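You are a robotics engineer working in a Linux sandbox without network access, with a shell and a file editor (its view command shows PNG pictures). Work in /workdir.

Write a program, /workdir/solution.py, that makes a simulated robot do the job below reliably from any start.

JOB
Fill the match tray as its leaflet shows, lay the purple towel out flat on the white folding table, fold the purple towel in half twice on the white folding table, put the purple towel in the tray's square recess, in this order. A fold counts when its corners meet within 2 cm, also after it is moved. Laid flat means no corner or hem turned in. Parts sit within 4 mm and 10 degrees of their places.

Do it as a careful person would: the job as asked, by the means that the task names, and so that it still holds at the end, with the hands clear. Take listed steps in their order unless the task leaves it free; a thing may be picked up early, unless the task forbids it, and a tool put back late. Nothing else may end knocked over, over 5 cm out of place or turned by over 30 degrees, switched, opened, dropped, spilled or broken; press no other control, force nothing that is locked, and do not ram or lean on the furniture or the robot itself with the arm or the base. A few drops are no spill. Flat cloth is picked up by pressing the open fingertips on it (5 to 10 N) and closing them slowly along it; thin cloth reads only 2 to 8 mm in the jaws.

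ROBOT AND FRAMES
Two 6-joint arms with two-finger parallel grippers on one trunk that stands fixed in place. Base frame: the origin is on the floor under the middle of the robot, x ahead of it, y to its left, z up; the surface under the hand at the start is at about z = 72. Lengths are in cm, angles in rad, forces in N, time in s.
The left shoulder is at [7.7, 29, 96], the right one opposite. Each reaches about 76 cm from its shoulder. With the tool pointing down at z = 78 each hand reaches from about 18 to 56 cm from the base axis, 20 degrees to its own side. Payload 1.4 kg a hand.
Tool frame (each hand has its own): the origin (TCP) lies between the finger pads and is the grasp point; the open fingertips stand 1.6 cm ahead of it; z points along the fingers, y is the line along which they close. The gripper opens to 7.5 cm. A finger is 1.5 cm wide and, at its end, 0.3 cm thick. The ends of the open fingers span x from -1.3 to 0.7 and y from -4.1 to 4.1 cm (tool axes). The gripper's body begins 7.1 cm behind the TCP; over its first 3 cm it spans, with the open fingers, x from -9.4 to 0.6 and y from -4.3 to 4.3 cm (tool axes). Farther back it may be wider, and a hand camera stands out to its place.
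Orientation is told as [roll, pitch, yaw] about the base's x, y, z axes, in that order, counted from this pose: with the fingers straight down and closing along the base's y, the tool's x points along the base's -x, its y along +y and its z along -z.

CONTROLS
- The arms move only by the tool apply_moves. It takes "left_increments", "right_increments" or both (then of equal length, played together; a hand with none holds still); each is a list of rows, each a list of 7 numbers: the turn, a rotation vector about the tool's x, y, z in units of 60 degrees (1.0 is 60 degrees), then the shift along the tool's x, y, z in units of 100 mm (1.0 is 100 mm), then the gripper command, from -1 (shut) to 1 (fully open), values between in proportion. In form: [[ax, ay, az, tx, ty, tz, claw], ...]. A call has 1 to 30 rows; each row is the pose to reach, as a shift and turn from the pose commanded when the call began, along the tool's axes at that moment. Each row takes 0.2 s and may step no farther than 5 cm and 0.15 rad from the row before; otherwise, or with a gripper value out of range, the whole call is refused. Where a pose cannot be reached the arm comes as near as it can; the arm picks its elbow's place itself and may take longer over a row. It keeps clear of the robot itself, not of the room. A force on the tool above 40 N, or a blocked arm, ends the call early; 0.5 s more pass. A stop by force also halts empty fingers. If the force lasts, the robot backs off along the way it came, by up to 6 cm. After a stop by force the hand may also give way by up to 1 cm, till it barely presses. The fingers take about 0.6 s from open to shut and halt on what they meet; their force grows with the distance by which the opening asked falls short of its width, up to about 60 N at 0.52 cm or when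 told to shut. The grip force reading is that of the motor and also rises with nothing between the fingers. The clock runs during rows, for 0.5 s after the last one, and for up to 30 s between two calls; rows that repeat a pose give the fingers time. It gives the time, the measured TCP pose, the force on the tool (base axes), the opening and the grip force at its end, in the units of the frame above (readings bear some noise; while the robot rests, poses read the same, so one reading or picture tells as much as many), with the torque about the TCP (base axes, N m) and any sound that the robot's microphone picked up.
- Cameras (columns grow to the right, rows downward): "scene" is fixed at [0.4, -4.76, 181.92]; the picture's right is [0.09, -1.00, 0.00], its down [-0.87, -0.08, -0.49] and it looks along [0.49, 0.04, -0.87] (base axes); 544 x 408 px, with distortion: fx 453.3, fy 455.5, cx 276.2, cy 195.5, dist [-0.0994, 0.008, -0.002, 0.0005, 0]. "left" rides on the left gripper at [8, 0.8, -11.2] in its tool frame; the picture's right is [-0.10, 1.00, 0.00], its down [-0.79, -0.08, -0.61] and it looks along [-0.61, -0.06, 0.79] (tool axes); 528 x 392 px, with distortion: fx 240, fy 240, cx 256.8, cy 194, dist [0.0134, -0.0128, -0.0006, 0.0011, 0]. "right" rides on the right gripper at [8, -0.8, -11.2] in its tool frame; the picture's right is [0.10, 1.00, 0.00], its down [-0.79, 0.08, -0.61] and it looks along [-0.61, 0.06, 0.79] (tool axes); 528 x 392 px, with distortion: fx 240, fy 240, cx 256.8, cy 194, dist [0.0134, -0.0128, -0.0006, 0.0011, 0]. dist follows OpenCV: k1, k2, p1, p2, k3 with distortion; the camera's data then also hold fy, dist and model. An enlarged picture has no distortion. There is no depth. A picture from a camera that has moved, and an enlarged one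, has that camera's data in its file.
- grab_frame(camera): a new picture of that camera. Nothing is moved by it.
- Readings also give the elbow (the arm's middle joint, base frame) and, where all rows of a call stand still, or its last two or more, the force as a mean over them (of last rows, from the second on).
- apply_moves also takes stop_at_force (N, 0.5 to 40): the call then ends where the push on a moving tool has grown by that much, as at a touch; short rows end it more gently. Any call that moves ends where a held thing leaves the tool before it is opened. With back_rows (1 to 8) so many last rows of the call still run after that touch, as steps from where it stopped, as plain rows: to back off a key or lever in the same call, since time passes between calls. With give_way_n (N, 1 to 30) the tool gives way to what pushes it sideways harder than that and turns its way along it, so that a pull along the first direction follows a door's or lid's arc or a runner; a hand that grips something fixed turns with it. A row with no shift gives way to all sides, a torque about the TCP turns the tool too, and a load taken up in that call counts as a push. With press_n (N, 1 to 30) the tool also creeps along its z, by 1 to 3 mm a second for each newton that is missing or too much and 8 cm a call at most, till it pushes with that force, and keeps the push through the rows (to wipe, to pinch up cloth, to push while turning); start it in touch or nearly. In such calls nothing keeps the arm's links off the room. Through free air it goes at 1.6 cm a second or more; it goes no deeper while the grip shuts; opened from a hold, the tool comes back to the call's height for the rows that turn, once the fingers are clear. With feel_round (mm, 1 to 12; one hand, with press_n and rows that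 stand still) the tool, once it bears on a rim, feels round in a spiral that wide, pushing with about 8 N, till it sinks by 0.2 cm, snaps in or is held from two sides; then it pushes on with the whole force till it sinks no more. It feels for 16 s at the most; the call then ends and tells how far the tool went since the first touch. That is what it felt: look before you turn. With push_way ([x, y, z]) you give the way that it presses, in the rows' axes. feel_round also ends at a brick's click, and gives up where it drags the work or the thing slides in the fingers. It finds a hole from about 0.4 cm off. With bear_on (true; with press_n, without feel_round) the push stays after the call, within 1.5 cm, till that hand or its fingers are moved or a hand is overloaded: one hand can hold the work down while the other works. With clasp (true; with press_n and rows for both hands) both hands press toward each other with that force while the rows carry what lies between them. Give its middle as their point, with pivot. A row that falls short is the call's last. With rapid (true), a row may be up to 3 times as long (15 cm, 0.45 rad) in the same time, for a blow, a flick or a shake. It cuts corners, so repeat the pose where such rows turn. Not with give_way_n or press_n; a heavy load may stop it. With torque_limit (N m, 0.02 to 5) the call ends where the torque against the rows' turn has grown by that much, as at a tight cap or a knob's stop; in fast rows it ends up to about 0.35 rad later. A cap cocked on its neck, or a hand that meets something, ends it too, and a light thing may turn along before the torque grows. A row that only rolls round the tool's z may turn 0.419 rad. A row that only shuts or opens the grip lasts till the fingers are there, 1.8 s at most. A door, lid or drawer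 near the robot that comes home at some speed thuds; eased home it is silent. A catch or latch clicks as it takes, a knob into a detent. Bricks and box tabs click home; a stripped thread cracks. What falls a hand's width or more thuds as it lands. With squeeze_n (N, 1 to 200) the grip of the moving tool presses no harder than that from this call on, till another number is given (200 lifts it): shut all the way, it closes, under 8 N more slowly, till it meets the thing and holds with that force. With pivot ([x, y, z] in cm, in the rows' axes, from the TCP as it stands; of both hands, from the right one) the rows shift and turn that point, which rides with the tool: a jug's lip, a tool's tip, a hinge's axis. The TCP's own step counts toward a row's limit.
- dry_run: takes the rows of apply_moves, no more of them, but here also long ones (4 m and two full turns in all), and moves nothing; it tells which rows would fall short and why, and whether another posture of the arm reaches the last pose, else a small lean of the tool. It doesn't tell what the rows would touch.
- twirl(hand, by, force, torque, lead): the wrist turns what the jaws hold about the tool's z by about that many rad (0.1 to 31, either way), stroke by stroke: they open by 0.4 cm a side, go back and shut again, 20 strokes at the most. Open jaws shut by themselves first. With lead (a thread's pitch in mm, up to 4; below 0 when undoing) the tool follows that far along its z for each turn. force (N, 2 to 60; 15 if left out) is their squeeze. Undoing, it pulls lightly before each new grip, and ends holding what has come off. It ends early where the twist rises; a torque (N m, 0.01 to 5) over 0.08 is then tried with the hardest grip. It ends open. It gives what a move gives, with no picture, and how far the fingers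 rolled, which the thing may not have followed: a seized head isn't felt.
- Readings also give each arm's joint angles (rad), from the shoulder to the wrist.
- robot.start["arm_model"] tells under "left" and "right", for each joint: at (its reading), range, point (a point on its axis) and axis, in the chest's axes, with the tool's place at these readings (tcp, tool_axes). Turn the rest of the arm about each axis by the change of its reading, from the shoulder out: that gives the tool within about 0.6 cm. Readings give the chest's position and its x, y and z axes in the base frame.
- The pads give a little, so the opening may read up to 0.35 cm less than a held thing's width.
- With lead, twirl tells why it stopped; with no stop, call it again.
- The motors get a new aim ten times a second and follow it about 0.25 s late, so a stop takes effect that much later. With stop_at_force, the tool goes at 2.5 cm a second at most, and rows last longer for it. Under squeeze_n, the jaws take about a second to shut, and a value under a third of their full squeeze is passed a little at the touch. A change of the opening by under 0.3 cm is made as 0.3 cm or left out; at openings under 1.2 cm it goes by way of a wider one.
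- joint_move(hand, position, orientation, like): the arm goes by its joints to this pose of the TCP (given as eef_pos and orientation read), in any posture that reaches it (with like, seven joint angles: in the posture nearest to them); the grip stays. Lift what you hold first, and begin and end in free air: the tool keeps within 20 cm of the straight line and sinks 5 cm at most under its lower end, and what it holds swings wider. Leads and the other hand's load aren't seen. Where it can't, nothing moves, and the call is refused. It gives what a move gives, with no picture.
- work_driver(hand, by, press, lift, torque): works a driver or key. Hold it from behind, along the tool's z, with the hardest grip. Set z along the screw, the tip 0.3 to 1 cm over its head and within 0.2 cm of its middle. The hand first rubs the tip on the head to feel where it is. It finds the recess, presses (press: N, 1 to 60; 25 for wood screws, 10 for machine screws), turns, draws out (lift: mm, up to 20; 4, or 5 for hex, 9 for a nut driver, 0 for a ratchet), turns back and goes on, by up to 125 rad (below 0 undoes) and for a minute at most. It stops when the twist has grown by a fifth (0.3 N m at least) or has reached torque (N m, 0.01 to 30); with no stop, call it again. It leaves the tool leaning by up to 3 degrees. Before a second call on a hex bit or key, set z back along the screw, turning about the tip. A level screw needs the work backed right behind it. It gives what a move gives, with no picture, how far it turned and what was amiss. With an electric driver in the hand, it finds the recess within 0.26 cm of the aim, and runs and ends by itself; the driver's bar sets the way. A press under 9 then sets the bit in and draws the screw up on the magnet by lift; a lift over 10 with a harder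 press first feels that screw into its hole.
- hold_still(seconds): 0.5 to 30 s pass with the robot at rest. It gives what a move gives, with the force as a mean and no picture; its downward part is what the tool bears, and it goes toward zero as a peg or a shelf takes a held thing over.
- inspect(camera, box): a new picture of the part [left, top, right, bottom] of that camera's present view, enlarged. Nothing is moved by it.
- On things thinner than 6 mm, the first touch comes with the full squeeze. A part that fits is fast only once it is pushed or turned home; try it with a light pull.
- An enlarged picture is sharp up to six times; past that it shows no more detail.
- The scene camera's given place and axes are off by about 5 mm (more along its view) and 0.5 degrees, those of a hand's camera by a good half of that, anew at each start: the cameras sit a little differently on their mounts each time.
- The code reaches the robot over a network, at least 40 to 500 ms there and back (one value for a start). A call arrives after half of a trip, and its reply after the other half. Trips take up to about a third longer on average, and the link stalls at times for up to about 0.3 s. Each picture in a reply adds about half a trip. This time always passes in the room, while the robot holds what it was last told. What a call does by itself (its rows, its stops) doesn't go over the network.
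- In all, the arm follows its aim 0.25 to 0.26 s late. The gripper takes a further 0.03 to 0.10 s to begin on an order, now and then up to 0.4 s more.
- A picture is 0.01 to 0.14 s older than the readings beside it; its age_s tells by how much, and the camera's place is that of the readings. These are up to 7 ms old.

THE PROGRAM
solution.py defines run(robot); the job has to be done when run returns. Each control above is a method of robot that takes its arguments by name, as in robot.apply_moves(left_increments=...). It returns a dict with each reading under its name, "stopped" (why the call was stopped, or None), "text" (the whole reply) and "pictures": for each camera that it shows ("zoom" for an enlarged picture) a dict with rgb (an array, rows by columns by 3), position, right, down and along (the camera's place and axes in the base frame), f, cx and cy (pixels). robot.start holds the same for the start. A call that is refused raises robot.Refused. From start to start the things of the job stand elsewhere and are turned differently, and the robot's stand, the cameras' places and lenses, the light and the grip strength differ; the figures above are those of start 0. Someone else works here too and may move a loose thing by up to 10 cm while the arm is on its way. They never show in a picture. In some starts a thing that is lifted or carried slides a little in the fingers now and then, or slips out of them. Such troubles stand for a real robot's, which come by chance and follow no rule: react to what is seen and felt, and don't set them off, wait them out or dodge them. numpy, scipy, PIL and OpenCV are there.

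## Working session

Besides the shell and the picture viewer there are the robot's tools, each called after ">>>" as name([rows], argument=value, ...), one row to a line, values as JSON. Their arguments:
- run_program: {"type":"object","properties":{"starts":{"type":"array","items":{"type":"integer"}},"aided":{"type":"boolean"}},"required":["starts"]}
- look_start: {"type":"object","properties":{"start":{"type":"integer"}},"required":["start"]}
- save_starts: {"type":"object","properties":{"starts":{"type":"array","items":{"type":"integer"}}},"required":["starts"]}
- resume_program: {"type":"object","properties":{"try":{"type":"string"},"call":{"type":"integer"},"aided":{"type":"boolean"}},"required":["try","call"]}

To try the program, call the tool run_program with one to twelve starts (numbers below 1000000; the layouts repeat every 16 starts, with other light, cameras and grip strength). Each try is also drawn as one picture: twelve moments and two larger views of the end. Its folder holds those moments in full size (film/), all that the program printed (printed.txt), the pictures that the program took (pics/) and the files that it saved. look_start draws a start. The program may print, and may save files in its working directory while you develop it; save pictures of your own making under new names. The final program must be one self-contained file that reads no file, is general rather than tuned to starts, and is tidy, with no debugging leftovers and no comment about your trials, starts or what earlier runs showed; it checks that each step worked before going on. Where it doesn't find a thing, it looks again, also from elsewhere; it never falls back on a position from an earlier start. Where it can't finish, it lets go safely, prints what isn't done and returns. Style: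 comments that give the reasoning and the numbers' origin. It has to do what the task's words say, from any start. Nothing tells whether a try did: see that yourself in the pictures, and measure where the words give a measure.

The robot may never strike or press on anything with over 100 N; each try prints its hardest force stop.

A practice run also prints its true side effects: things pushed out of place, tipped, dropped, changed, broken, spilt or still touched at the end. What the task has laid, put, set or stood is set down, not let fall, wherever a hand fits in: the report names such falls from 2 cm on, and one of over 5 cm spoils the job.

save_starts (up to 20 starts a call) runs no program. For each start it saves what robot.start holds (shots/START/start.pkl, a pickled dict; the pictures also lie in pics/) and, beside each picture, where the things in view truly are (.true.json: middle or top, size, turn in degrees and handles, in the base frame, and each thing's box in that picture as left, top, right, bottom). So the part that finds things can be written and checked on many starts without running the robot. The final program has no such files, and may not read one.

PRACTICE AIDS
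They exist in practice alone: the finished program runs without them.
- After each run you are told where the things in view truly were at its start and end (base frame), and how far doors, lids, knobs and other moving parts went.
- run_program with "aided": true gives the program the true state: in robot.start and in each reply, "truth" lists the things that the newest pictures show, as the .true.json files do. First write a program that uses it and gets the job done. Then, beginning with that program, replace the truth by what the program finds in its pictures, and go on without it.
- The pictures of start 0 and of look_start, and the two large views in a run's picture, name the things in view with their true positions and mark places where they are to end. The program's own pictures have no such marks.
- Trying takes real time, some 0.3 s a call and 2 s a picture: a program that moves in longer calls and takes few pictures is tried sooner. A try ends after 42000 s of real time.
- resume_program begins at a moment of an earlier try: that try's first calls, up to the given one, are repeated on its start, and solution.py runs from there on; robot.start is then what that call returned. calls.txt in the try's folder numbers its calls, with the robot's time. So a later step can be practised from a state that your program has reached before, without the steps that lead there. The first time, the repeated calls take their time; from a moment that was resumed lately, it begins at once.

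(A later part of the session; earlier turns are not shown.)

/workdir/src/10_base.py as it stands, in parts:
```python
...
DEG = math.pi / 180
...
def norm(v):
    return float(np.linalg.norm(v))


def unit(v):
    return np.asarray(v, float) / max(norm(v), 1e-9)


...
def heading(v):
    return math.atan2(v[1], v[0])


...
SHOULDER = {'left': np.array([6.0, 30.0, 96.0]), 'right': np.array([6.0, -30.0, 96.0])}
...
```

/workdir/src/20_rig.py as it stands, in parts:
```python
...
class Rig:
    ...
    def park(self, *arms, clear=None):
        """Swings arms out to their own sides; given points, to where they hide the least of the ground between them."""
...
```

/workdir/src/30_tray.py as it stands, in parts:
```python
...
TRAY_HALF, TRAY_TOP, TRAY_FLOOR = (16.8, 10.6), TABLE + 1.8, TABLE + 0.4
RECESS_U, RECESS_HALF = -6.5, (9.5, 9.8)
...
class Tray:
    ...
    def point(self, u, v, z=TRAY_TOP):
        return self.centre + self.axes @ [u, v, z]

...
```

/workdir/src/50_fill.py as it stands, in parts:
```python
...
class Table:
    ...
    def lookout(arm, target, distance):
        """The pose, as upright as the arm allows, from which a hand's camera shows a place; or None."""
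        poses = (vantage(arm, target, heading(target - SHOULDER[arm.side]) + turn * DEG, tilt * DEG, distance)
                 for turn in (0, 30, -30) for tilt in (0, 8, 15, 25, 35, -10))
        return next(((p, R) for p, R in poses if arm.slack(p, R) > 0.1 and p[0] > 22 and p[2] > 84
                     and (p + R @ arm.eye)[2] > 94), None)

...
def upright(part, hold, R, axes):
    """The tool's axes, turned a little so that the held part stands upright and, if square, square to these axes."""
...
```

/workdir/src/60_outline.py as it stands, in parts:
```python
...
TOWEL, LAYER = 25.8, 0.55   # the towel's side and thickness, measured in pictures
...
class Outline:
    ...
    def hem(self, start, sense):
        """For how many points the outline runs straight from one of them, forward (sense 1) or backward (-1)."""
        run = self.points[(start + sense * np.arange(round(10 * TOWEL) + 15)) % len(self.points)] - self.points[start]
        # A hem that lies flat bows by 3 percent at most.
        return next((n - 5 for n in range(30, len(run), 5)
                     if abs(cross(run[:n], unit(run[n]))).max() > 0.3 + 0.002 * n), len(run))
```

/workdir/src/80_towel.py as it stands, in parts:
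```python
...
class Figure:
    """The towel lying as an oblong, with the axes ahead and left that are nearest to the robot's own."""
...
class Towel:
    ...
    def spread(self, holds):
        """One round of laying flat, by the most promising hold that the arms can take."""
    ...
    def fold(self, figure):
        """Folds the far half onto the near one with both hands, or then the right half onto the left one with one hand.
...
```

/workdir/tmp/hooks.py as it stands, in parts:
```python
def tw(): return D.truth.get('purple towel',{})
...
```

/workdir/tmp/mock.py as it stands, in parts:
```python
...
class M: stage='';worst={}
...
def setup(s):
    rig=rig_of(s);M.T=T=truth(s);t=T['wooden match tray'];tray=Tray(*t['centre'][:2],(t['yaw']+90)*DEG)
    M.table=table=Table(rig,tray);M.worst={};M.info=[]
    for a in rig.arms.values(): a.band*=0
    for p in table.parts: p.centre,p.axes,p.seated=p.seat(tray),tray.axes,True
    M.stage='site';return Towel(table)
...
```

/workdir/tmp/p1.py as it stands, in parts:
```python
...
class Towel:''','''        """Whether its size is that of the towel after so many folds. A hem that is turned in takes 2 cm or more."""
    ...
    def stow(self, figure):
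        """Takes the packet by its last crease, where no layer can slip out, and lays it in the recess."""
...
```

```bash
cd /workdir && cat src/80_towel.py
```

```text
# ------------------------------------------------------------------------------------------ the towel's three steps

HANG = 25.5     # fingertips this high over the table hold the towel by two corners just clear of it
# In the second fold the inner layer takes the shorter way, and ends pi * LAYER, 1.7 cm, past the outer one. The first
# fold makes up for most of that: its upper hem lies 0.8 cm short by itself, and is set this far toward the end that stays.
SHEAR = 0.6
MEET = 1.85     # corners have to meet within 2 cm; pictures overstate their distance by 0.15, give or take 0.2
ROUNDS = 36     # looks at the towel, each followed by one step; a fold that is done again adds about six
ASIDE = 5.0     # a pinch leaves a crease that would curl a corner for good, so hems are pinched this far from their ends


class Figure:
    """The towel lying as an oblong, with the axes ahead and left that are nearest to the robot's own."""

    def __init__(self, corners):
        self.middle = corners.mean(0)
        edges = np.roll(corners, -1, 0) - corners
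        self.ahead = max((unit(k * (edges[i] - edges[i + 2])) for i in (0, 1) for k in (1, -1)), key=lambda way: way[0])
        self.left = np.cross(UP, self.ahead)
        self.corners = {(i, j): corners[(corners @ (i * self.ahead + j * self.left)).argmax()]
                        for i in (1, -1) for j in (1, -1)}
        self.depths = [norm(self.corners[1, j] - self.corners[-1, j]) for j in (1, -1)]
        self.widths = [norm(self.corners[i, 1] - self.corners[i, -1]) for i in (1, -1)]

    @staticmethod
    def upright(middle, half, yaw):
        return Figure(square_about(middle, half, yaw)[[0, 2, 3, 1]])

    def hem(self, i, j, aside=ASIDE, edges=2):
        """The grasp on the far (i = 1) or near (-1) hem, beside its left (j = 1) or right (-1) corner."""
        return Grasp(self.corners[i, j], [i * self.ahead, j * self.left][:edges], 1, aside)

    def side(self, j, layers):
        """The grasp in the middle of a stack's left or right side."""
        return Grasp(self.corners[-1, j], [j * self.left, -self.ahead], layers, np.mean(self.depths) / 2)

    def shows(self, folds):
        """Whether its size is that of the towel after so many folds. A hem that is turned in takes 2 cm or more."""
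        return all(TOWEL / 2 - 2.1 < min(sizes) and max(sizes) < TOWEL / 2 + 1.9 if halved else
                   TOWEL - 1.8 < min(sizes) and TOWEL - 1.4 < np.mean(sizes) and max(sizes) < TOWEL + 2
                   for sizes, halved in ((self.depths, folds > 0), (self.widths, folds > 1)))


class Towel:
    """The work on the towel. folds tells how far it has got: None, 0 (laid flat), 1 or 2."""

    def __init__(self, table):
        self.table, self.rig = table, table.rig
        self.hands = dict(zip(self.rig.arms.values(), (1, -1)))     # each arm's own side
        self.middle, self.folds, self.tried = table.tray.point(10, 30, TABLE), None, []
        area = table.tray.point(0, 44, TABLE)
        views = list(itertools.islice(table.views_of(area, 42), 1))
        self.rig.park(*self.hands, clear=square_about(area, 16))
        self.chart, self.bare = bare_table(self.rig.look(), *views, towel_too=True)
        self.site = self.find_site()

    def room(self, points):
        """How far the bare table reaches around these points."""
        return sample(self.bare, self.chart.pixels(points))

    def find_site(self):
        """The place for the flat towel: on bare table, clear of the shelf, each corner in easy reach of its arm."""
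        def cost(site):
            points = square_about(at(site, TABLE), TOWEL / 2, site[2], 9)
            reach = max(norm(points[i, :2] - SHOULDER[side][:2]) for i, side in ((80, 'left'), (72, 'right')))
            # The towel lands up to 2.5 cm off, and on its right a finger has to come down beside it later.
            free = self.room(points).reshape(9, 9)
            return (3 * max(0, 2.5 - free.min()) + 1.5 * max(0, 4.5 - free[:5, 0].min()) + 0.3 * max(0, reach - 54)
                    + 2 * max(0, reach - 61) + max(0, 26.5 - points[:, 0].min()) + 3 * abs(site[2])
                    + max(0, self.table.first_tray.local(points)[:, 0].max() + 5 - LEAFLET))

        x, y, yaw = min(itertools.product(range(36, 48), range(-10, 36), np.arange(-40, 41, 8) * DEG), key=cost)
        return Figure.upright(np.array([x, y, TABLE]), TOWEL / 2, yaw)

    def see(self):
        """The towel's figure, if it lies as an oblong, and the holds for spreading it.

        The hands' cameras help out where the scene camera shows neither a whole oblong nor a good hold.
        """
        table, rig, holds = self.table, self.rig, []
        rig.park(*self.hands, clear=square_about(self.middle, 16))
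        found = towel_middle(rig.look())
        for arm in self.hands:
            found = found or search_with_hand(rig, arm, towel_middle)
        if not found:
            raise Trouble('the towel was not found')
        self.middle = found[0]
        for view in itertools.chain([rig.look(None, square_about(self.middle, 17), 2.0)], table.views_of(self.middle, 42, 25)):
            view.hidden = table.covered(view, table.parts)
            outline = Outline([view], self.middle, 28, 2 ** (self.folds or 0))
            corners = outline.oblong()
            holds += self.holds_for(outline)
            if corners is not None and outline.seen.mean() > 0.93:
                return Figure(corners), holds
            if self.folds is None and outline.seen.all() and outline.area < 580 and max(holds, default=[0])[0] > 0.5:
                break
        return None, holds

    # ---- laying it flat

    def holds_for(self, outline):
        """Pairs of grasps by which the towel may open out, and single ones, as (promise, a tie-break, grasps).

        Best are two neighbouring corners, a hem's length apart; then a corner and the other end of what shows of its
        hem. Either leaves the two trailing corners free for the next round. A heap can also be towed by one corner,
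        which draws it out and into reach, but would spoil a towel that is mostly open. What has been tried promises less.
        """
        tips, count, options = outline.tips(), len(outline.points), []
        towing = 0.03 + ramp(outline.area, 430, 300)

        def beside(i, sense):
            """The grasp on the hem that leaves a tip forward (1) or backward (-1), if enough of that hem shows."""
            corner, run = tips[i][1], outline.hem(i, sense)
            along = unit(at(outline.points[(i + sense * min(run, 80)) % count], TABLE) - corner)
            # A short hem has to leave room for both hands.
            return run >= 55 and Grasp(corner, [sense * np.cross(along, UP), -along], 1, np.interp(run, (140, 200), (3, ASIDE)))

        corners = {i: Grasp(place, sides) for i, (_, place, sides) in tips.items()}
        for i, (likeness, corner, _) in tips.items():
            options.append((0.1 * towing * likeness, [corners[i]]))
            for j in tips:
                between = tips[j][1] - corner
                if not 12 < norm(between) < TOWEL + 1.5:
                    continue
                # Neighbouring corners have the cloth to one side of them; a hold across the middle leaves it doubled.
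                promise = (math.sqrt((likeness + 0.05) * (tips[j][0] + 0.05)) * (0.4 + ramp(norm(between), 20, 24.5))
                           * ramp(cross(unit(between), outline.middle - corner), 0, 5) ** 2)
                for first, second in itertools.product((beside(i, 1), corners[i]), (beside(j, -1), corners[j])):
                    if first and second and promise > 0.02:
                        options.append((promise * (1 - 0.15 * (first.diagonal + second.diagonal)), [first, second]))
            for sense in 1, -1:
                run = outline.hem(i, sense)
                if run >= 100:
                    first = beside(i, sense)
                    spot = at(outline.points[(i + sense * min(run - 15, round(10 * (TOWEL - ASIDE)))) % count], TABLE)
                    options += [(likeness * run / 380, [first, Grasp(spot, first.sides[:1])]),
                                (towing * likeness * run / 450, [first])]

        def handy(hold):
            """An edge that runs ahead makes one arm reach across the other, above all if it is the towel's left one."""
            spots = [grasp.spot for grasp in hold]
            loss = 0.75 if np.mean(spots, 0)[1] > outline.middle[1] else 0.25
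            return (1 - loss * ramp(abs(unit(spots[0] - spots[-1])[0]), 0.8, 0.92)) * 0.85 ** sum(
                norm(spot - old) < 4 for spot in spots for old in self.tried)

        return [(promise * handy(hold), id(hold), hold) for promise, hold in options]

    def plan_spread(self, hold):
        """How the hands can take the towel by these grasps and lay it on the site, never turning it over; or None.

        Returns (cost, their first axes, their last axes, the grasps, the grasps at the end, the way of the laying).
        """
        site, options = self.site, []
        for arms, i in itertools.product(itertools.permutations(self.hands, len(hold)), (1, -1)):
            starts = {arm: hold[arms.index(arm)] for arm in self.hands if arm in arms}
            left, right = (list(starts.values())[k].point for k in (0, -1))
            ends = {arm: site.hem(i, self.hands[arm], start.aside, len(start.sides)) for arm, start in starts.items()}
            way, plan, extra = i * site.ahead, None, 0.0
            if len(hold) == 1:
                goal = ends[arms[0]].point
                pull = unit(goal - left)
                plan = norm(goal - left) > 10 and transfer(self.table, starts, ends, self.towing, 40, 60)
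                # A tow back across the heap would only roll it over; and what trails should end on the site.
                extra = 4 * pull @ hold[0].inward + norm(goal - 14 * pull - site.middle) / 3
            elif i * cross(left - right, self.middle - right) > 0:
                # Cloth on the robot's side of the hands is laid down outward, the hands ending at the far edge.
                # They stay as far apart as they are. One that holds a plain hem takes all of the shortfall.
                loose = [arm for arm, grasp in starts.items() if len(grasp.sides) == 1] or list(starts)
                shortfall = np.subtract(*(math.dist(*(grasp.spot for grasp in each.values())) for each in (ends, starts)))
                for arm in loose:
                    ends[arm] = ends[arm].shifted(-shortfall / len(loose) * self.hands[arm] * site.left)
                plan = transfer(self.table, starts, ends, functools.partial(self.raising, way), 40, 70)
            if plan:
                options.append((plan[0] + extra, *plan[1:], starts, ends, way))
        return min(options, key=lambda option: option[0], default=None)

    @staticmethod
    def towing(starts, ends):
        """The curve that drags the heap over the table by one corner; sideways at first, to get round the ball rest."""
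        return lambda t: {arm: (start + (ends[arm][0] - start) * [t ** 1.6, t, t] + min(3.0, 30 * t, 30 - 30 * t) * UP,
                                blend(R, ends[arm][1], t)) for arm, (start, R) in starts.items()}

    @staticmethod
    def raising(way, starts, ends):
        """The curve from the pinches up to where the towel hangs, ready to be laid down along way to the ends."""
        (middle, across), (goal, onward) = (
            (np.mean(points, 0), (points[0] - points[-1]) * [1, 1, 0])
            for points in ([point for point, _ in stops.values()] for stops in (starts, ends)))
        # The laying is 31 cm long, so that it drags the towel's trailing edge straight; the shelf may cut it short.
        goal = goal - min(31.0, (goal[0] - 20.5) / max(way[0], 0.1)) * way
        turn = wrap(heading(onward) - heading(across))

        def curve(t):
            centre = at(middle + t * t * (goal - middle), middle[2] + (TABLE + HANG - middle[2]) * t * (2 - t))
            return {arm: (centre + sign * (0.5 - 0.02 * t) * rot([0, 0, t * t * turn]) @ across,
                          blend(starts[arm][1], ends[arm][1], t)) for arm, sign in zip(starts, (1, -1))}

        return curve

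    def spread(self, holds):
        """One round of laying flat, by the most promising hold that the arms can take."""
        rig = self.rig
        plan = next(filter(None, (self.plan_spread(hold) for *_, hold in sorted(holds, reverse=True))), None)
        if plan is None:
            raise Trouble('no place on the towel could be reached')
        _, first, last, starts, ends, way = plan
        before, self.tried = self.tried, self.tried + 4 * [grasp.spot for grasp in starts.values()]
        pinch(rig, starts, first)
        stops = {arm: ends[arm].held(R) for arm, R in last.items()}
        route = self.towing if len(starts) == 1 else functools.partial(self.raising, way)
        curve = route({arm: (tip_of(arm), arm.pose[1]) for arm in starts}, stops)
        follow(rig, curve, 4, 0.0, 0.08)
        self.tried = []
        follow(rig, curve, 18, 0.08)
        if len(starts) == 2:
            self.lay(curve(1.0), stops)
            self.tried = before[-4:] + [tip_of(arm) for arm in ends]
        self.middle = self.site.middle
        release(rig, {arm: end.shifted(tip_of(arm) - stops[arm][0]) for arm, end in ends.items()}, last)

    def lay(self, aloft, stops):
        """Pulls the hanging towel taut, and lays it down, dragging it after the hands to their stops."""
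        top, goal = (np.mean([point for point, _ in each.values()], 0) for each in (aloft, stops))

        def hands(centre, span):
            return {arm: (centre + self.hands[arm] * span / 2 * self.site.left, R) for arm, (_, R) in stops.items()}

        span = asked = math.dist(*map(tip_of, stops))
        # The arms are springs: once the cloth is taut they lag, and 8 mm of that is a pull of 2 to 4 N.
        while asked - span < 0.8 and asked < TOWEL + 2:
            asked += 1.3
            follow(self.rig, lambda t: hands(top, span + t * (asked - span)), 3)
            span = math.dist(*map(tip_of, stops))
        # The trailing edge first brushes the table, which flips a curled corner back before it can be caught under.
        follow(self.rig, lambda t: hands(at(top + min(1.0, t / 0.9) * (goal - top),
                                            TABLE + np.interp(t, (0, 0.3, 0.86, 1), (HANG, HANG - 5, 1.3, 0.5))), span), 26)

    # ---- folding it

    @staticmethod
    def arch(starts, ends):
        """The curve of a fold. It rises at 55 degrees: any steeper, it would pull the half that stays after it."""
        return lambda t: {arm: (start + t * (ends[arm][0] - start)
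                                + 0.45 * norm(ends[arm][0] - start) * math.sin(math.pi * t) * UP, blend(R, ends[arm][1], t))
                          for arm, (start, R) in starts.items()}

    def fold(self, figure):
        """Folds the far half onto the near one with both hands, or then the right half onto the left one with one hand.

        The pinched spot goes to its mirror image. Returns False if the arms can't do that where the towel lies.
        """
        rig, ahead, left = self.rig, figure.ahead, figure.left
        if self.folds == 0:
            if self.room(figure.corners[-1, -1] + TOWEL / 4 * ahead) < min(1.2, self.room(self.site.corners[-1, -1]) - 2):
                return False    # the second fold's outer finger would come down on something
            starts, targets = ({arm: figure.hem(i, j) for arm, j in self.hands.items()} for i in (1, -1))
            # Cloth doesn't shear, so the upper layer can only be set aside by turning it about the crease's middle.
            # A hem that is let go unrolls 2.5 mm past the mirror image.
            across, aims = ahead, {arm: (0.25 + j * SHEAR * (1 - 2 * ASIDE / TOWEL)) * ahead
                                   + SHEAR * (1 - 2 * BITE[1] / TOWEL) * left for arm, j in self.hands.items()}
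        else:
            arm = rig.arms['left']
            starts, targets = {arm: figure.side(-1, 2)}, {arm: figure.side(1, 2)}
            # The upper half is laid a little too far: it falls 4 mm short by itself, and as much again on its way to the tray.
            across, aims = left, {arm: 1.35 * left + 0.3 * ahead}
        lift = (2 ** self.folds * LAYER + 0.15) * UP
        plan = transfer(self.table, starts, {arm: target.shifted(lift) for arm, target in targets.items()}, self.arch,
                        30, 9, mirrored=True)
        if not plan:
            return False
        _, first, last = plan
        bites = pinch(rig, starts, first)
        held = {arm: (tip_of(arm), arm.pose[1]) for arm in starts}

        def ends():
            result = {}
            for arm, target in targets.items():
                p, R = target.pose(last[arm], target.shut)
                spot = target.point + bites[arm] - 2 * (bites[arm] @ across) * across + aims[arm]
                result[arm] = target.shifted(at(spot - p - R @ target.finger(last[arm], target.shut), 0.0) + lift)
            return result

        def curve():
            return self.arch(held, {arm: end.held(last[arm]) for arm, end in ends().items()})

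        follow(rig, curve(), 4, 0.0, 0.1)
        follow(rig, curve(), 16, 0.1, 0.8)
        targets = {arm: target.found_by(rig, arm) or target for arm, target in targets.items()}
        follow(rig, curve(), 7, 0.8, 0.98)
        trim(rig, {arm: (*end.pose(last[arm], end.shut), 0.0) for arm, end in ends().items()})
        release(rig, ends(), last)
        self.folds += 1
        return True

    def corners_meet(self, figure):
        """Whether the folded towel's corners lie together, at its near left corner and after one fold also at its right."""
        for j in (1, -1)[:3 - self.folds]:
            corner, diagonal = figure.corners[-1, j], unit(j * figure.left - figure.ahead)
            self.rig.park(*self.hands, clear=square_about(figure.middle, 16))
            views = itertools.chain([self.rig.look(None, [corner], 6.5)], self.table.views_of(corner, 27, 6.5))
            if next(filter(None, (corner_spread(view, corner, diagonal, 2 ** self.folds) for view in views)), MEET) >= MEET:
                return False
        return True

    # ---- putting it in the tray

    @staticmethod
    def sledging(arm, start, end, scooped, first, last):
        """The curve that draws the packet along behind its raised crease, from the fingertips' pose scooped.

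        Hanging free, its layers would swing apart; lying flat, the lowest would drag behind. With the crease 8.5 cm up
        a third of it trails. Over the recess the crease comes down steeply, so that the corners stay where they are.
        """
        (origin, R0), (goal, R1) = scooped, end.held(last)
        high = at(goal + 2 * end.inward, TABLE + 8.5)
        length = norm(high - origin)
        knots = np.array([origin, origin - length / 4 * start.inward, high + length / 2 * end.inward, high])

        def curve(t):
            if t > 0.8:
                down = (t - 0.8) / 0.2
                return {arm: (high + (goal - high) * [down ** 2, down ** 2, down], R1)}
            t /= 0.8
            place = np.array([(1 - t) ** 3, 3 * t * (1 - t) ** 2, 3 * t * t * (1 - t), t ** 3]) @ knots
            gone = norm((place - origin)[:2])
            R = blend(blend(R0, start.held(first)[1], ramp(gone, 2, 10)), R1, ramp(t, 0.25, 0.75))
            return {arm: (at(place, np.interp(gone, (0, 6), (origin[2], high[2]))), R)}

        return curve

    def plan_stow(self, arm, figure):
        """The grasps and the hand's axes at both ends of the packet's way, as (start, end, first, last).

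        The hand takes the last crease 3.5 cm from the hems, which keeps the layers from rolling over each other there.
        Its tilt, and the packet's place and turn in the recess, are chosen so that it passes between shelf and balls.
        """
        table, tray, yaw = self.table, self.table.tray, heading(figure.ahead)
        start = Grasp(figure.corners[-1, -1], [-figure.left, -figure.ahead], 4, 3.5)
        for tilt, shift, skew in sorted(itertools.product(range(-4, 37, 4), np.arange(-3, 5) * 0.5, range(-8, 13, 4)),
                                        key=lambda choice: norm(np.subtract(choice, (2, 0, 0)) / (8, 1, 6))):
            turn = rot([0, 0, tray.yaw + skew * DEG - yaw])
            # The crease is let go 9 mm up, with the packet a little left of the middle: it unrolls to the right.
            end = Grasp(tray.point(RECESS_U + shift, 0.8, TRAY_FLOOR + 0.9) + turn @ (start.point - figure.middle),
                        [turn @ side for side in start.sides], 4, start.aside)
            first, last = attitude(yaw, tilt * DEG), attitude(tray.yaw + skew * DEG, tilt * DEG)
            (p, R, _), (place, axes) = start.scooping(first, 2.2, 1.1), end.pose(last, end.shut)
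            poses = [(p, R, 1.1), start.scooping(first, -1.2, 4.0), (place, axes, 3.0)]
            poses += [(place - 3 * end.inward + lift * UP, axes, 3.0) for lift in (1, HOVER)]
            if (all(arm.slack(p, R) > 0.02 and table.clearance(p + gripper_points(arm, gap) @ R.T, None, False) > 0.5
                    for p, R, gap in poses)
                    and passable(table, self.sledging(arm, start, end, (p + R @ pad(R), R), first, last))):
                return start, end, first, last
        raise Trouble('the recess is out of reach')

    def stow(self, figure):
        """Takes the packet by its last crease, where no layer can slip out, and lays it in the recess."""
        table, rig, arm = self.table, self.rig, self.rig.arms['right']
        pose = table.lookout(arm, table.tray.point(0, 0), 34)
        if pose:
            rig.go(arm, *pose, OPEN)
            table.update_tray(arm)
        start, end, first, last = self.plan_stow(arm, figure)
        scoop(rig, arm, start, first)
        curve = self.sledging(arm, start, end, (tip_of(arm), arm.pose[1]), first, last)
        for rows, *part in (8, 0.0, 0.12), (30, 0.12, 0.8), (14, 0.8, 1.0):
            follow(rig, curve, rows, *part)
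        unscoop(rig, arm, end)
        self.middle = table.tray.point(RECESS_U, 0, TRAY_FLOOR)

    def stowed(self):
        """Whether a hand's picture shows the packet inside the recess, as small as before and with its corners together."""
        for view in self.table.views_of(self.middle, 30, 13):
            outline = Outline([self.table.measure_tray(view) or view], self.middle, 16, 4)
            if outline.area > 100 and outline.seen.mean() > 0.9:
                inside = self.table.tray.local(np.c_[outline.points, np.zeros(len(outline.points))])[:, :2] - (RECESS_U, 0)
                box = cv2.boxPoints(cv2.minAreaRect(outline.points.astype(np.float32)))
                figure = Figure(np.c_[box, np.full(4, TRAY_FLOOR)])
                return ((abs(inside) < np.add(RECESS_HALF, 0.3)).all() and max(figure.depths + figure.widths) < TOWEL / 2 + 3
                        and self.corners_meet(figure))
        return False

    def put_down(self):
        """After a mishap: whatever the shut jaws may still hold is laid down across the site, and let go."""
        rig, site = self.rig, self.site
        arms = [arm for arm in self.hands if arm.opening == 0]
        if not arms:
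            return
        tips = {arm: tip_of(arm) for arm in arms}
        middle = np.mean(list(tips.values()), 0)
        if middle[2] > TABLE + 7:
            side = math.copysign(1, (middle - site.middle) @ site.ahead)
            for place in at(site.middle + 5 * side * site.ahead, middle[2]), at(site.middle - 8 * side * site.ahead, TABLE + 2):
                rig.move(in_step({arm: (*tip_pose(arm, at(tips[arm] - middle + place, place[2]), arm.pose[1]), 0.0)
                                  for arm in arms}, 2.0), touching=True)
        else:
            rig.move(in_step({arm: (*tip_pose(arm, at(tips[arm], min(tips[arm][2], TABLE + 3)), arm.pose[1]), 0.0)
                              for arm in arms}, 1.0), touching=True)
        # A rolled hand rises as it opens, or its lower finger would push on the table.
        for rises in {arm: 2.3 * abs(arm.pose[1][2, 1]) for arm in arms}, dict.fromkeys(arms, HOVER):
            rig.move(in_step({arm: (arm.pose[0] + rises[arm] * UP, arm.pose[1], 4.5) for arm in arms}, 0.8), touching=True)

    def work(self):
        """Looks, and does the next step that the towel's shape allows. A shape that is wrong is laid flat anew."""
        for _ in range(ROUNDS):
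            figure, holds = self.see()
            self.folds = next((folds for folds in (self.folds or 0, 0) if figure and figure.shows(folds)), None)
            try:
                if self.folds and not self.corners_meet(figure):
                    self.folds = None
                if self.folds == 2:
                    self.stow(figure)
                    if self.stowed():
                        return
                    self.folds = None
                elif self.folds is None or not self.fold(figure):
                    self.folds = None
                    self.spread(holds)
            except (Mishap, self.rig.robot.Refused):
                self.put_down()
        raise Trouble('the towel would not ' + ('lie flat' if self.folds is None else 'stay folded'))
```

```bash
cd /workdir && cat src/dev2.py tmp/hooks.py tmp/e9.py; cat tmp/mock.py; cat tmp/lib.py tmp/ed.py
```

```text
# ---- development hooks (logging only)
import pickle as _pk, time as _tm, os as _os, sys as _sys, traceback as _tb
np.set_printoptions(precision=2, suppress=True, linewidth=190)
class D:
    t0=_tm.time(); n=0; truth={}; rig=None; time=0; tag=''; f=None
START=int(_os.getcwd().rsplit('start',1)[-1]) if 'start' in _os.getcwd() else -1
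def log(*a):
    if D.f is None: D.f=open('dev.txt','a',buffering=1)
    print('[%6.1f %4d p%d]'%(D.time,_tm.time()-D.t0,D.n),*[round(float(x),3) if isinstance(x,(float,np.floating)) else x for x in a],file=D.f)
class _Spy:
    def __init__(s,robot):
        s._r=robot; s.start=robot.start; s.Refused=robot.Refused; s._note(robot.start)
    def _note(s,r):
        D.time=r.get('time',D.time)
        for t in r.get('truth') or []: D.truth[t['name']]=t
        if r.get('stopped'): log('STOPPED',r['stopped'])
        D.last=r
        return r
    def __getattr__(s,k):
        f=getattr(s._r,k)
        return lambda **kw: s._note(f(**kw))
_init=Rig.__init__
def _i(self,robot):
    _init(self,_Spy(robot)); D.rig=self
Rig.__init__=_i
_look=Rig.look
def _l(self,arm=None,*a,**k):
    v=_look(self,arm,*a,**k)
    _os.makedirs('v',exist_ok=True)
    white=arm.white if arm else self.white
    d={k:x for k,x in v.__dict__.items() if k not in('rgb','hsv','smooth','hidden')}
    d.update(png=cv2.imencode('.png',np.round(v.rgb*white).astype('u1'))[1],hid=cv2.imencode('.png',v.hidden)[1],white=white,cam=arm.side if arm else 'scene',
             tag=D.tag or _sys._getframe(1).f_code.co_name,truth=dict(D.truth),time=D.time,
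             arms={s:dict(read=x.read,offset=x.offset,shift=x.shift,eye=x.eye,eye_axes=x.eye_axes,gap=x.gap,opening=x.opening,force=x.force) for s,x in self.arms.items()})
    _pk.dump(d,open('v/%03d.pkl'%D.n,'wb')); v.number=D.n; D.n+=1
    return v
Rig.look=_l
NAMES={'white ball':'white match ball','red ball':'red match ball','yellow ball':'yellow match ball','blue chalk':'blue match chalk','green chalk':'green match chalk','timer':'sand shot timer','pick':'capped tip pick','shaper':'round tip shaper'}
def spy(owner,name,fmt=None):
    f=owner[name] if isinstance(owner,dict) else getattr(owner,name)
    def g(*a,**k):
        try: r=f(*a,**k)
        except Exception as e:
            log(name,'RAISED',repr(e)); raise
        try: log(name,*(fmt(r,*a,**k) if fmt else [r]))
        except IndexError: pass
        except Exception as e: log(name,"fmt error",repr(e))
        return r
    if isinstance(owner,dict): owner[name]=g
    else: setattr(owner,name,g)
G=globals()
spy(Tray,'fit',lambda r,s,v,*a:['q',r[1],'dc',r[0].c-v.c,'dR',rotvec(r[0].R@v.R.T)/DEG])
spy(G,'fingertips',lambda r,rig,arm:[arm.side,r and (r[2]-r[0].project(r[1])).ravel()/r[0].scale(r[1][0])])
spy(G,'adjust',lambda r,rig,*a:['tray',r.centre,r.yaw/DEG,*[(a.offset/DEG,a.shift,a.eye) for a in rig.arms.values()]])
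def _terr(part,c):
    t=D.truth.get(NAMES[part.name]); return None if t is None or c is None else np.array(c)-t['centre']
spy(G,'plan',lambda r,t,p:[p.name,'cost',r[0],r[1].side,'take yaw/tilt',heading(-r[2][:,0])/DEG,math.asin(r[2][2,0]*-1)/DEG,'seat' if r[4] is None else r[4],'put',heading(-r[3][:,0])/DEG,math.asin(r[3][2,0]*-1)/DEG])
spy(G,'close_look',lambda r,t,a,p:[r,p.centre,'vs truth',_terr(p,p.centre)])
spy(G,'take_part',lambda r,t,a,p,R:[r and r[0],'gap',a.gap])
spy(G,'sight_seat',lambda r,t,a,p,h:['foot off',p.centre-p.height/2*p.axes[:,2]-r[0],'true',_trueoff(p)-p.height/2*(p.axes[:,2]-UP)-1.4*UP,'lean',p.axes[:2,2]/DEG])
spy(G,'seat_in_pocket',lambda r,t,a,p,h,*k:[r,'foot z',(a.pose[0]+a.pose[1]@h[0])[2]-p.height/2-TRAY_TOP,'F',a.force])
_move=Rig.move
def _m(self,paths,*a,**k):
    r=_move(self,paths,*a,**k);f=_sys._getframe(1)
    if f.f_code.co_name=='push':
        L=f.f_back.f_locals;log('      push',np.array([L['low'],L['aside'],UP])@(L['where']()-L['mouth']),'F',np.array([L['low'],L['aside'],UP])@L['arm'].force)
    return r
Rig.move=_m
spy(G,'check_seated',lambda r,t,a,p:[r,'true off',_trueoff(p),D.truth.get(NAMES[p.name],{}).get('tilt')])
spy(Table,'search',lambda r,t,w:[[(p.name,round(p.likeness,2),None if p.centre is None else round(norm(_terr(p,p.centre)[:2]),1) if _terr(p,p.centre) is not None else '?') for p in w]])
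def _trueoff(p):
    T=D.truth.get('wooden match tray');t=D.truth.get(NAMES[p.name])
    return None if not(T and t) else np.array(t['centre'])-p.seat(Tray(*T['centre'][:2],(T['yaw']+90)*DEG))
_play=Rig.play
def _p(self,tracks,touching,options):
    r=_play(self,tracks,touching,options)
    if r: log('PLAY STOP',r,[(a.side,a.pose[0],t[-1][0]) for a,t in tracks.items()])
    return r
Rig.play=_p
_pfit=Part.fit
def _pf(self,view,c,ax,*a):
    r=_pfit(self,view,c,ax,*a)
    if _sys._getframe(1).f_code.co_name not in('pale_sightings','<genexpr>'): log('   pfit',self.name,'q',r[2],'d',r[0]-c)
    return r
Part.fit=_pf

def tw(): return D.truth.get('purple towel',{})
def own(): return np.array(tw().get('own_corners',np.zeros((4,3))),float)
def tilt_of(R): return round(hand_yaw(R)/DEG),round(math.asin(-R[2,0])/DEG)
def spread4():
    o=own();return 'maxH %.2f max3 %.2f'%(max(norm((a-b)[:2]) for a in o for b in o),max(norm(a-b) for a in o for b in o))
def corners_line(): return ['open',tw().get('lies_open',0),'top',tw().get('top_z'),own().tolist(),spread4()]
_oblong=Outline.oblong
def _ob(r):
    c=_oblong(r);f=c is not None and Figure(c);o=own()
    log('   outline area %.0f seen %.2f miss %.2f wavy %.2f'%(r.area,r.seen.mean(),getattr(r,'missing',9),getattr(r,'wavy',9)),f and (np.array(f.depths),np.array(f.widths)),
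        'err',f and np.array([np.linalg.norm((o-k)[:,:2],axis=1).min() for k in c]))
    return c
Outline.oblong=_ob
spy(Towel,'see',lambda r,s:['folds',s.folds,bool(r[0]),[round(h[0],2) for h in sorted(r[1],reverse=True)[:4]],'\n      TRUE',*corners_line()])
spy(Towel,'find_site',lambda r,s:[r.middle,heading(r.ahead)/DEG])
spy(Towel,'plan_spread',lambda r,s,h:[[(len(g.sides),g.point[:2]) for g in h],r and ['cost',round(float(r[0]),1),'way',r[5][0].round(1),[(a.side,tilt_of(r[1][a]),tilt_of(r[2][a])) for a in r[1]]]])
spy(Grasp,'found_by',lambda r,s,rig,arm:[arm.side,s.point,r and r.point-s.point,'to true',r and (lambda d:d[np.linalg.norm(d[:,:2],axis=1).argmin()])(own()-r.point)])
spy(G,'pinch',lambda r,rig,g,ax:[[(a.side,tilt_of(ax[a]),'gap',round(a.gap,2),'tip',tip_of(a),'bite',r[a]) for a in r]])
spy(G,'follow',lambda r,rig,curve,rows,start=0,end=1.:[rows,[(a.side[0],tip_of(a),'off',tip_of(a)-s[0],round(a.gap,2)) for a,s in curve(end).items()]])
spy(Towel,'fold');spy(Towel,'put_down');spy(Towel,'spread');spy(G,'review')
spy(Towel,'stowed',lambda r,s:[r,'END',s.table.tray.local(own()).round(1).tolist(),spread4(),'top',tw().get('top_z'),'\n     CORNERS',*corners_line()])
_move2=Rig.move
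def _m2(self,paths,*a,**k):
    r=_move2(self,paths,*a,**k);f=_sys._getframe(1)
    if f.f_code.co_name in('pinch','release'):
        for arm in paths:
            g=f.f_locals['grasps'][arm];R=f.f_locals['axes'][arm];p,Q,_=arm.pose
            fi=g.finger(R,arm.gap);fo=fi*[1,-1,1];i,o=p+Q@fi-g.point,p+Q@fo-g.point
            log('      ',f.f_code.co_name,arm.side[0],'inner %.2f z %.2f outer %.2f z %.2f gap %.2f'%(i@g.inward,i[2],o@g.inward,o[2],arm.gap),'F',arm.force)
    return r
Rig.move=_m2
_follow=follow
def follow(rig,curve,rows,start=0.,end=1.):
    _follow(rig,curve,rows,start,end)
    who=_sys._getframe(1).f_code.co_name
    if SHOTS and (who=='stow' or who=='fold' and rows==7 or who=='spread' and rows in(18,) or who=='unfold' and rows==4):
        D.tag=who+' %d'%rows
        arms=list(curve(0))
        if who!='spread': [rig.look(a,[tip_of(a)],8) for a in arms]
        if who!='fold' and rows>10: rig.look(None,[tip_of(a)-8*UP for a in arms],20)
        D.tag='';log('   own',own().tolist(),spread4())
SHOTS=True
def packet():
    """corner offsets in the packet's frame (x toward the fold-1 crease, y away from the fold-2 crease), top to bottom"""
    o=own();m=o.mean(0);d=unit((np.array(tw()['centre'])-m)*[1,1,0]);A=rot([0,0,heading(d)+math.pi/4])
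    p=(o[np.argsort(-o[:,2])]-[0,0,72.3])@A
    return 'PACKET '+' '.join('[%.1f %.1f %.1f]'%tuple(q-p[-1]*[1,1,0]) for q in p)+' '+spread4()
spy(G,'transfer',lambda r,t,s,e,route,*a,**k:[bool(r),getattr(route,'args',[''])[0]] if _sys._getframe(2).f_code.co_name!='plan_spread' else [][0])
spy(Towel,'plan_stow',lambda r,s,a,f:[tilt_of(r[2]),tilt_of(r[3]),'end',s.table.tray.local(r[1].point)])
spy(G,'scoop',lambda r,rig,a,g,R:['gap',round(a.gap,2),'tip',tip_of(a),'F',a.force])
spy(G,'approach',lambda r,rig,stops:[][0])
def closeups(self,tag,hand=True):
    """pictures for developing the corner check"""
    rig,table=self.rig,self.table
    rig.park(*self.hands,clear=square_about(self.middle,16))
    o=own();spots=[o[o[:,1].argmax()]]+([o[o[:,1].argmin()]] if self.folds==1 else [])
    for p in spots: D.tag=tag+' scene';rig.look(None,[p],5)
    if hand:
        D.tag=tag+' hand';arm=rig.arms['left' if tag!='stowed' else 'right']
        pose=table.lookout(arm,at(o.mean(0),TABLE),28)
        if pose:
            rig.go(arm,*pose,OPEN)
            for p in spots: rig.look(arm,[p],5)
    D.tag='';log('closeups',tag,'CORNERS',*corners_line())
_stowed=Towel.stowed
def _s(self):
    r=_stowed(self)
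    if CLOSE: closeups(self,'stowed')
    return r
Towel.stowed=_s
CLOSE=True

ROUNDS=16
FORCED=set()
def _cm(self,figure):
    closeups(self,'fold%d'%self.folds)
    o=own();d=np.linalg.norm((o[:,None]-o)[...,:2],axis=-1);worst=np.sort(d,1)[:,1].max() if self.folds==1 else d.max()
    log('corners_meet true',worst)
    if D.time>820: return True
    if START%2 and self.folds not in FORCED and D.time<720: FORCED.add(self.folds);return False
    return worst<(1.6 if self.folds==1 else 1.8)
Towel.corners_meet=_cm
_see9=Towel.see
def _s9(self):
    if D.time>900 and self.folds is None or D.time>1000: raise Trouble('dev cap')
    return _see9(self)
Towel.see=_s9
_fetch9=fetch
def fetch(table,part):
    if D.time>640: raise Trouble('dev cap')
    return _fetch9(table,part)
_run=run
def run(robot):
    try: _run(robot)
    except Exception as e:
        log(_tb.format_exc()); print('error',repr(e))
    D.rig.look();log('FINAL CORNERS',*corners_line());print(spread4())
# kinematic dry run of the cloth stages on every layout: mock.py "[starts]" [noise]
exec(open('/workdir/tmp/lib.py').read())
class M: stage='';worst={}
def gap2(poses): return spacing(poses)
def gap2_old(poses):
    clouds=[]
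    for arm,(p,R) in poses.items():
        j=arm.skeleton(arm.joints(p,R)[0])[0];clouds.append(np.r_[np.linspace(j[1],j[2],6),j[3:4],p+gripper_points(arm,3.0)@R.T])
    r=np.where(np.arange(len(clouds[0]))<7,5.0,0.0);return (cdist(*clouds)-r-r[:,None]).min()
def play(self,tracks,touching,options):
    n=len(next(iter(tracks.values())))
    for i in range(n):
        poses={a:a.pose[:2] for a in self.arms.values()};w=M.worst.setdefault(M.stage,[9,9,9])
        for arm,t in tracks.items():
            q,st=solve(arm.side,*t[i][:2]);p,R=arm.pose_at(q);w[0]=min(w[0],(q-LIMITS[:,0]).min(),(LIMITS[:,1]-q).min())
            w[1]=min(w[1],M.table.clearance(p+gripper_points(arm,3.0)@R.T,None,False));poses[arm]=p,R
        if norm(np.subtract(*[x[0] for x in poses.values()]))<45: w[2]=min(w[2],gap2(poses))
    for arm,t in tracks.items():
        arm.command,arm.opening=t[-1][:2],t[-1][2];arm.read=solve(arm.side,*arm.command)[0];arm.gap=max(.9,arm.opening)
Rig.play=play;Rig.renew=lambda s,a:None;Rig.look=lambda s,*a,**k:s.scene;Arm.pushing=lambda s,p,R,f:(p,R)
def bare_table(*v,**k):
    chart=Chart((10,-70),(75,80),.5);P=np.dstack([chart.xy,chart.xy[...,0]*0+72]).reshape(-1,3);u,w,_=M.table.tray.local(P).T
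    k=M.T['black ball rest'];L=(P-k['centre'])@rot([0,0,k['yaw']*DEG])
    bare=(u>-20)&(u<27)&(w>11)&(w<75)&~((abs(L[:,0])<3.5)&(abs(L[:,1])<12))&(P[:,0]>19)
    return chart,cv2.distanceTransform(np.pad(bare.reshape(chart.xy.shape[:2]),1).astype('u1'),cv2.DIST_L2,5)[1:-1,1:-1]*.5
Grasp.found_by=lambda s,*a:s
Table.update_tray=lambda *a:None
def att(R): return round(hand_yaw(R)/DEG),round(math.asin(-R[2,0])/DEG)
_p=pinch;_r=release;_ps=Towel.plan_stow
def ps(s,a,f):
    r=_ps(s,a,f);M.info.append('STOW tilt %d u %.1f'%(att(r[2])[1],s.table.tray.local(r[1].rim)[0]-RECESS_U));return r
Towel.plan_stow=ps
def pinch(rig,g,ax): M.info.append(M.stage+' '+str([att(R) for R in ax.values()]).replace(' ',''));return _p(rig,g,ax)
def release(rig,g,ax): M.info.append('>'+str([att(R) for R in ax.values()]).replace(' ',''));return _r(rig,g,ax)
def setup(s):
    rig=rig_of(s);M.T=T=truth(s);t=T['wooden match tray'];tray=Tray(*t['centre'][:2],(t['yaw']+90)*DEG)
    M.table=table=Table(rig,tray);M.worst={};M.info=[]
    for a in rig.arms.values(): a.band*=0
    for p in table.parts: p.centre,p.axes,p.seated=p.seat(tray),tray.axes,True
    M.stage='site';return Towel(table)
if __name__=='__main__':
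  rs=np.random.RandomState(1);noise=float(sys.argv[2]) if len(sys.argv)>2 else 0
  for s in eval(sys.argv[1]):
    t0=time.time();tw=setup(s);rig=tw.rig;S=tw.site;tray=tw.table.tray;out=[]
    if noise: S=Figure.upright(S.middle+np.r_[rs.randn(2)*noise,0],TOWEL/2,heading(S.ahead)+rs.randn()*3*DEG*noise)
    try:
        for i in 1,-1:
            M.stage='spread%d'%i;tw.middle=S.middle;tw.spread([(1,0,[S.hem(i,1),S.hem(i,-1)])]);rig.park(*tw.hands)
        M.stage='fold1';tw.folds=0;out.append(tw.fold(S))
        c=S.corners;mid={j:(c[1,j]+c[-1,j])/2 for j in(1,-1)};H=Figure(np.array([c[-1,-1],mid[-1],mid[1],c[-1,1]]))
        rig.park(*tw.hands);M.stage='unfold1';tw.folds=1;out.append(tw.unfold(H));rig.park(*tw.hands);M.stage='fold2';tw.folds=1;out.append(tw.fold(H))
        Q=Figure(np.array([c[-1,1],mid[1],S.middle,(c[-1,-1]+c[-1,1])/2]));rig.park(*tw.hands);M.stage='unfold2';tw.folds=2;out.append(tw.unfold(Q));rig.park(*tw.hands);M.stage='stow';tw.stow(Q)
    except (Trouble,Mishap) as e: out.append(repr(e))
    print(s,'tray',tray.centre[:2],'site',S.middle[:2],round(heading(S.ahead)/DEG),out,'%.0fs'%(time.time()-t0),' '.join(M.info))
    print('      ',{k:np.round(w,2).tolist() for k,w in M.worst.items() if k!='site'})
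import glob,pickle,json,time,sys
for f in sorted(glob.glob('/workdir/src/[1-8]0_*.py')): exec(compile(open(f).read(),f,'exec'))
np.set_printoptions(precision=2,suppress=True,linewidth=190)
def truth(s): return {t['name']:t for t in json.load(open(f'/workdir/shots/{s}/pics/000_scene.true.json'))['things']}
class Fake:
    def __init__(s,start): s.start=start
def rig_of(s): return Rig(Fake(pickle.load(open(f'/workdir/shots/{s}/start.pkl','rb'))))
def u8(v): return np.clip(v.rgb[:,:,::-1]*220,0,255).astype('u1').copy()
def sheet(ims,n,w=None,out='/workdir/tmp/a.png'):
    w=w or min(544,1632//n);h=w*3//4
    ims=[cv2.resize(i,(w,h),interpolation=cv2.INTER_AREA) for i in ims]
    while len(ims)%n: ims.append(ims[0]*0)
    cv2.imwrite(out,np.vstack([np.hstack(ims[i:i+n]) for i in range(0,len(ims),n)]))
NAMES={'white ball':'white match ball','red ball':'red match ball','yellow ball':'yellow match ball','blue chalk':'blue match chalk','green chalk':'green match chalk','timer':'sand shot timer','pick':'capped tip pick','shaper':'round tip shaper'}
def rundir(r,s): return '/workdir/runs/%03d_start%d'%(r,s)
def load(r,s,n):
    d=pickle.load(open(rundir(r,s)+'/v/%03d.pkl'%n,'rb'));v=View.__new__(View);v.__dict__=d
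    v.rgb=cv2.imdecode(d['png'],1).astype('f4')/d['white'];v.hidden=cv2.imdecode(d['hid'],0)
    v.smooth=cv2.GaussianBlur(v.rgb,(0,0),.7);v.hsv=cv2.cvtColor(v.smooth,cv2.COLOR_RGB2HSV);v.n=n
    return v
def views(r,s): return (load(r,s,n) for n in range(len(glob.glob(rundir(r,s)+'/v/*.pkl'))))
def show(v,hid=False,label=None):
    im=u8(v)
    if hid: cv2.drawContours(im,cv2.findContours(v.hidden,cv2.RETR_LIST,cv2.CHAIN_APPROX_SIMPLE)[0],-1,(255,255,0),1)
    cv2.putText(im,label or f'{v.n} {v.tag}',(4,22),0,.8,(0,255,255),2);return im
def dots(im,px,col=(0,255,0),r=1):
    for p in np.reshape(px,(-1,2)):
        if np.isfinite(p).all() and abs(p).max()<5000: cv2.circle(im,(int(round(p[0])),int(round(p[1]))),r,col,-1)
    return im
def sub(path,old,new,count=1):
    path='/workdir/src/'+path;s=open(path).read()
    assert old in s,(path,old[:60])
    open(path,'w').write(s.replace(old,new) if count==0 else s.replace(old,new,count))
def between(path,a,b,new):
    path='/workdir/src/'+path;s=open(path).read();i=s.index(a);j=s.index(b,i) if b else len(s)
    open(path,'w').write(s[:i]+new+s[j:])
B,R,T,P,F,C,M,DV='10_base.py','20_rig.py','30_tray.py','40_parts.py','50_fill.py','60_cloth.py','90_main.py','dev2.py'
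```

```bash
cd /workdir && cp -r src src_bak_ctx16 && python3 - <<'E'
s=open('tmp/mock.py').read()
i=s.index("if __name__=='__main__':")
s=s[:i]+'''def obl(table,corner):
    out=[round(math.degrees(math.acos(unit(table.rig.scene.c-corner)[2])))]
    for arm in sorted(table.rig.arms.values(),key=lambda arm:norm(corner-SHOULDER[arm.side])):
        pose=table.lookout(arm,corner,27)
        out.append(pose and round(math.degrees(math.acos(unit(pose[0]+pose[1]@arm.eye-corner)[2]))))
    return out
if __name__=='__main__':
  rs=np.random.RandomState(1);noise=float(sys.argv[2]) if len(sys.argv)>2 else 0
  for s in eval(sys.argv[1]):
    t0=time.time();tw=setup(s);rig=tw.rig;S=tw.site;tray=tw.table.tray;out=[]
    if noise: S=Figure.upright(S.middle+np.r_[rs.randn(2)*noise,0],TOWEL/2,heading(S.ahead)+rs.randn()*3*DEG*noise)
    try:
        for i in 1,-1:
            M.stage='spread%d'%i;tw.middle=S.middle;tw.spread([(1,0,[S.hem(i,1),S.hem(i,-1)])]);rig.park(*tw.hands)
        M.stage='fold1';tw.folds=0;out.append(tw.fold(S))
        c=S.corners;mid={j:(c[1,j]+c[-1,j])/2 for j in(1,-1)};H=Figure(np.array([c[-1,-1],mid[-1],mid[1],c[-1,1]]))
        out.append([obl(tw.table,k) for k in (c[-1,1],c[-1,-1],tray.point(RECESS_U-6.5,6.5,TRAY_FLOOR))])
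        rig.park(*tw.hands);M.stage='fold2';tw.folds=1;out.append(tw.fold(H))
        Q=Figure(np.array([c[-1,1],mid[1],S.middle,(c[-1,-1]+c[-1,1])/2]));rig.park(*tw.hands);M.stage='stow';tw.stow(Q)
    except (Trouble,Mishap) as e: out.append(repr(e))
    print(s,'tray',tray.centre[:2],round(tray.yaw/DEG),'site',S.middle[:2],round(heading(S.ahead)/DEG),out,'%.0fs'%(time.time()-t0),M.info[-1], np.round(M.worst.get('stow',[]),2))
'''
open('tmp/mock.py','w').write(s)
E
python3 tmp/mock.py "range(16)" 2>&1 | tail -30
```

```text
0 tray [ 39.5 -29.9] 0 site [41. 15.] -8 [True, [[22, 17, None], [14, 17, 17], [16, 17, None]], True] 5s STOW tilt 0 u -2.9 [0.27 2.72 9.  ]
1 tray [ 39.5 -34.9] 0 site [40.  9.] 0 [True, [[11, 17, 32], [10, 17, 17], [20, 17, None]], True] 6s STOW tilt 0 u -2.9 [0.26 3.05 9.  ]
Traceback (most recent call last):
  File "/workdir/tmp/mock.py", line 61, in <module>
    print(s,'tray',tray.centre[:2],round(tray.yaw/DEG),'site',S.middle[:2],round(heading(S.ahead)/DEG),out,'%.0fs'%(time.time()-t0),M.info[-1], np.round(M.worst.get('stow',[]),2))
                                                                                                                                    ~~~~~~^^^^
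IndexError: list index out of range
```

```bash
cd /workdir && sed -i 's/M.info\[-1\], np/M.info[-1:], np/' tmp/mock.py && python3 tmp/mock.py "range(2,16)" 2>&1 | tail -30
```

```text
2 tray [59.7  3.2] 45 site [43. 33.] -40 ["Trouble('no place on the towel could be reached')"] 2s [] []
3 tray [ 34.5 -19.9] 0 site [41. 25.] -8 [True, [[16, 17, None], [6, 17, 25], [12, 7, None]], True] 4s ['STOW tilt -4 u -1.0'] [0.3  0.76 9.  ]
4 tray [ 39.5 -29.9] 0 site [41. 15.] -8 [True, [[15, 17, None], [12, 17, 17], [18, 17, None]], True] 5s ['STOW tilt 0 u -2.9'] [0.27 2.72 9.  ]
5 tray [ 34.5 -34.9] 0 site [40. 10.] 0 [True, [[56, 17, None], [48, 17, 17], [38, 7, None]], True] 6s ['STOW tilt -4 u -1.0'] [0.31 0.76 9.  ]
6 tray [ 39.5 -29.9] 0 site [41. 15.] -8 [True, [[17, 17, None], [13, 17, 17], [18, 17, None]], True] 5s ['STOW tilt 0 u -2.9'] [0.27 2.72 9.  ]
7 tray [ 34.5 -34.9] 0 site [40. 10.] 0 [True, [[18, 17, None], [14, 17, 17], [18, 7, None]], True] 6s ['STOW tilt -4 u -1.0'] [0.32 0.76 9.  ]
8 tray [ 34.5 -34.9] 0 site [40. 10.] 0 [True, [[53, 17, None], [45, 17, 17], [35, 7, None]], True] 6s ['STOW tilt -4 u -1.0'] [0.31 0.76 9.  ]
9 tray [ 39.5 -29.9] 0 site [43. 17.] -16 [True, [[57, 17, None], [50, 17, 17], [38, 17, None]], True] 5s ['STOW tilt 0 u -3.0'] [0.27 3.05 9.  ]
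10 tray [ 39.5 -29.9] 0 site [41. 14.] -8 [True, [[13, 17, None], [8, 17, 17], [14, 17, None]], True] 5s ['STOW tilt 0 u -2.9'] [0.27 2.71 9.  ]
11 tray [ 34.5 -19.9] 0 site [41. 24.] -8 [True, [[50, 17, None], [42, 17, 25], [31, 7, None]], True] 4s ['STOW tilt -4 u -1.0'] [0.3  0.76 9.  ]
12 tray [ 34.5 -39.9] 0 site [40.  6.] 0 [True, [[12, 17, 32], [13, 17, 17], [22, 7, None]], True] 6s ['STOW tilt 0 u -2.9'] [0.3  0.46 9.  ]
13 tray [ 39.5 -29.9] 0 site [41. 15.] -8 [True, [[11, 17, None], [8, 17, 17], [15, 17, None]], True] 5s ['STOW tilt 0 u -2.9'] [0.27 2.72 9.  ]
14 tray [ 39.5 -29.9] 0 site [41. 15.] -8 [True, [[13, 17, None], [9, 17, 17], [19, 17, None]], True] 5s ['STOW tilt 0 u -2.9'] [0.27 2.72 9.  ]
15 tray [ 39.5 -34.9] 0 site [40.  8.] 0 [True, [[8, 17, 32], [8, 17, 17], [19, 17, None]], True] 6s ['STOW tilt 0 u -2.9'] [0.26 3.05 9.  ]
```

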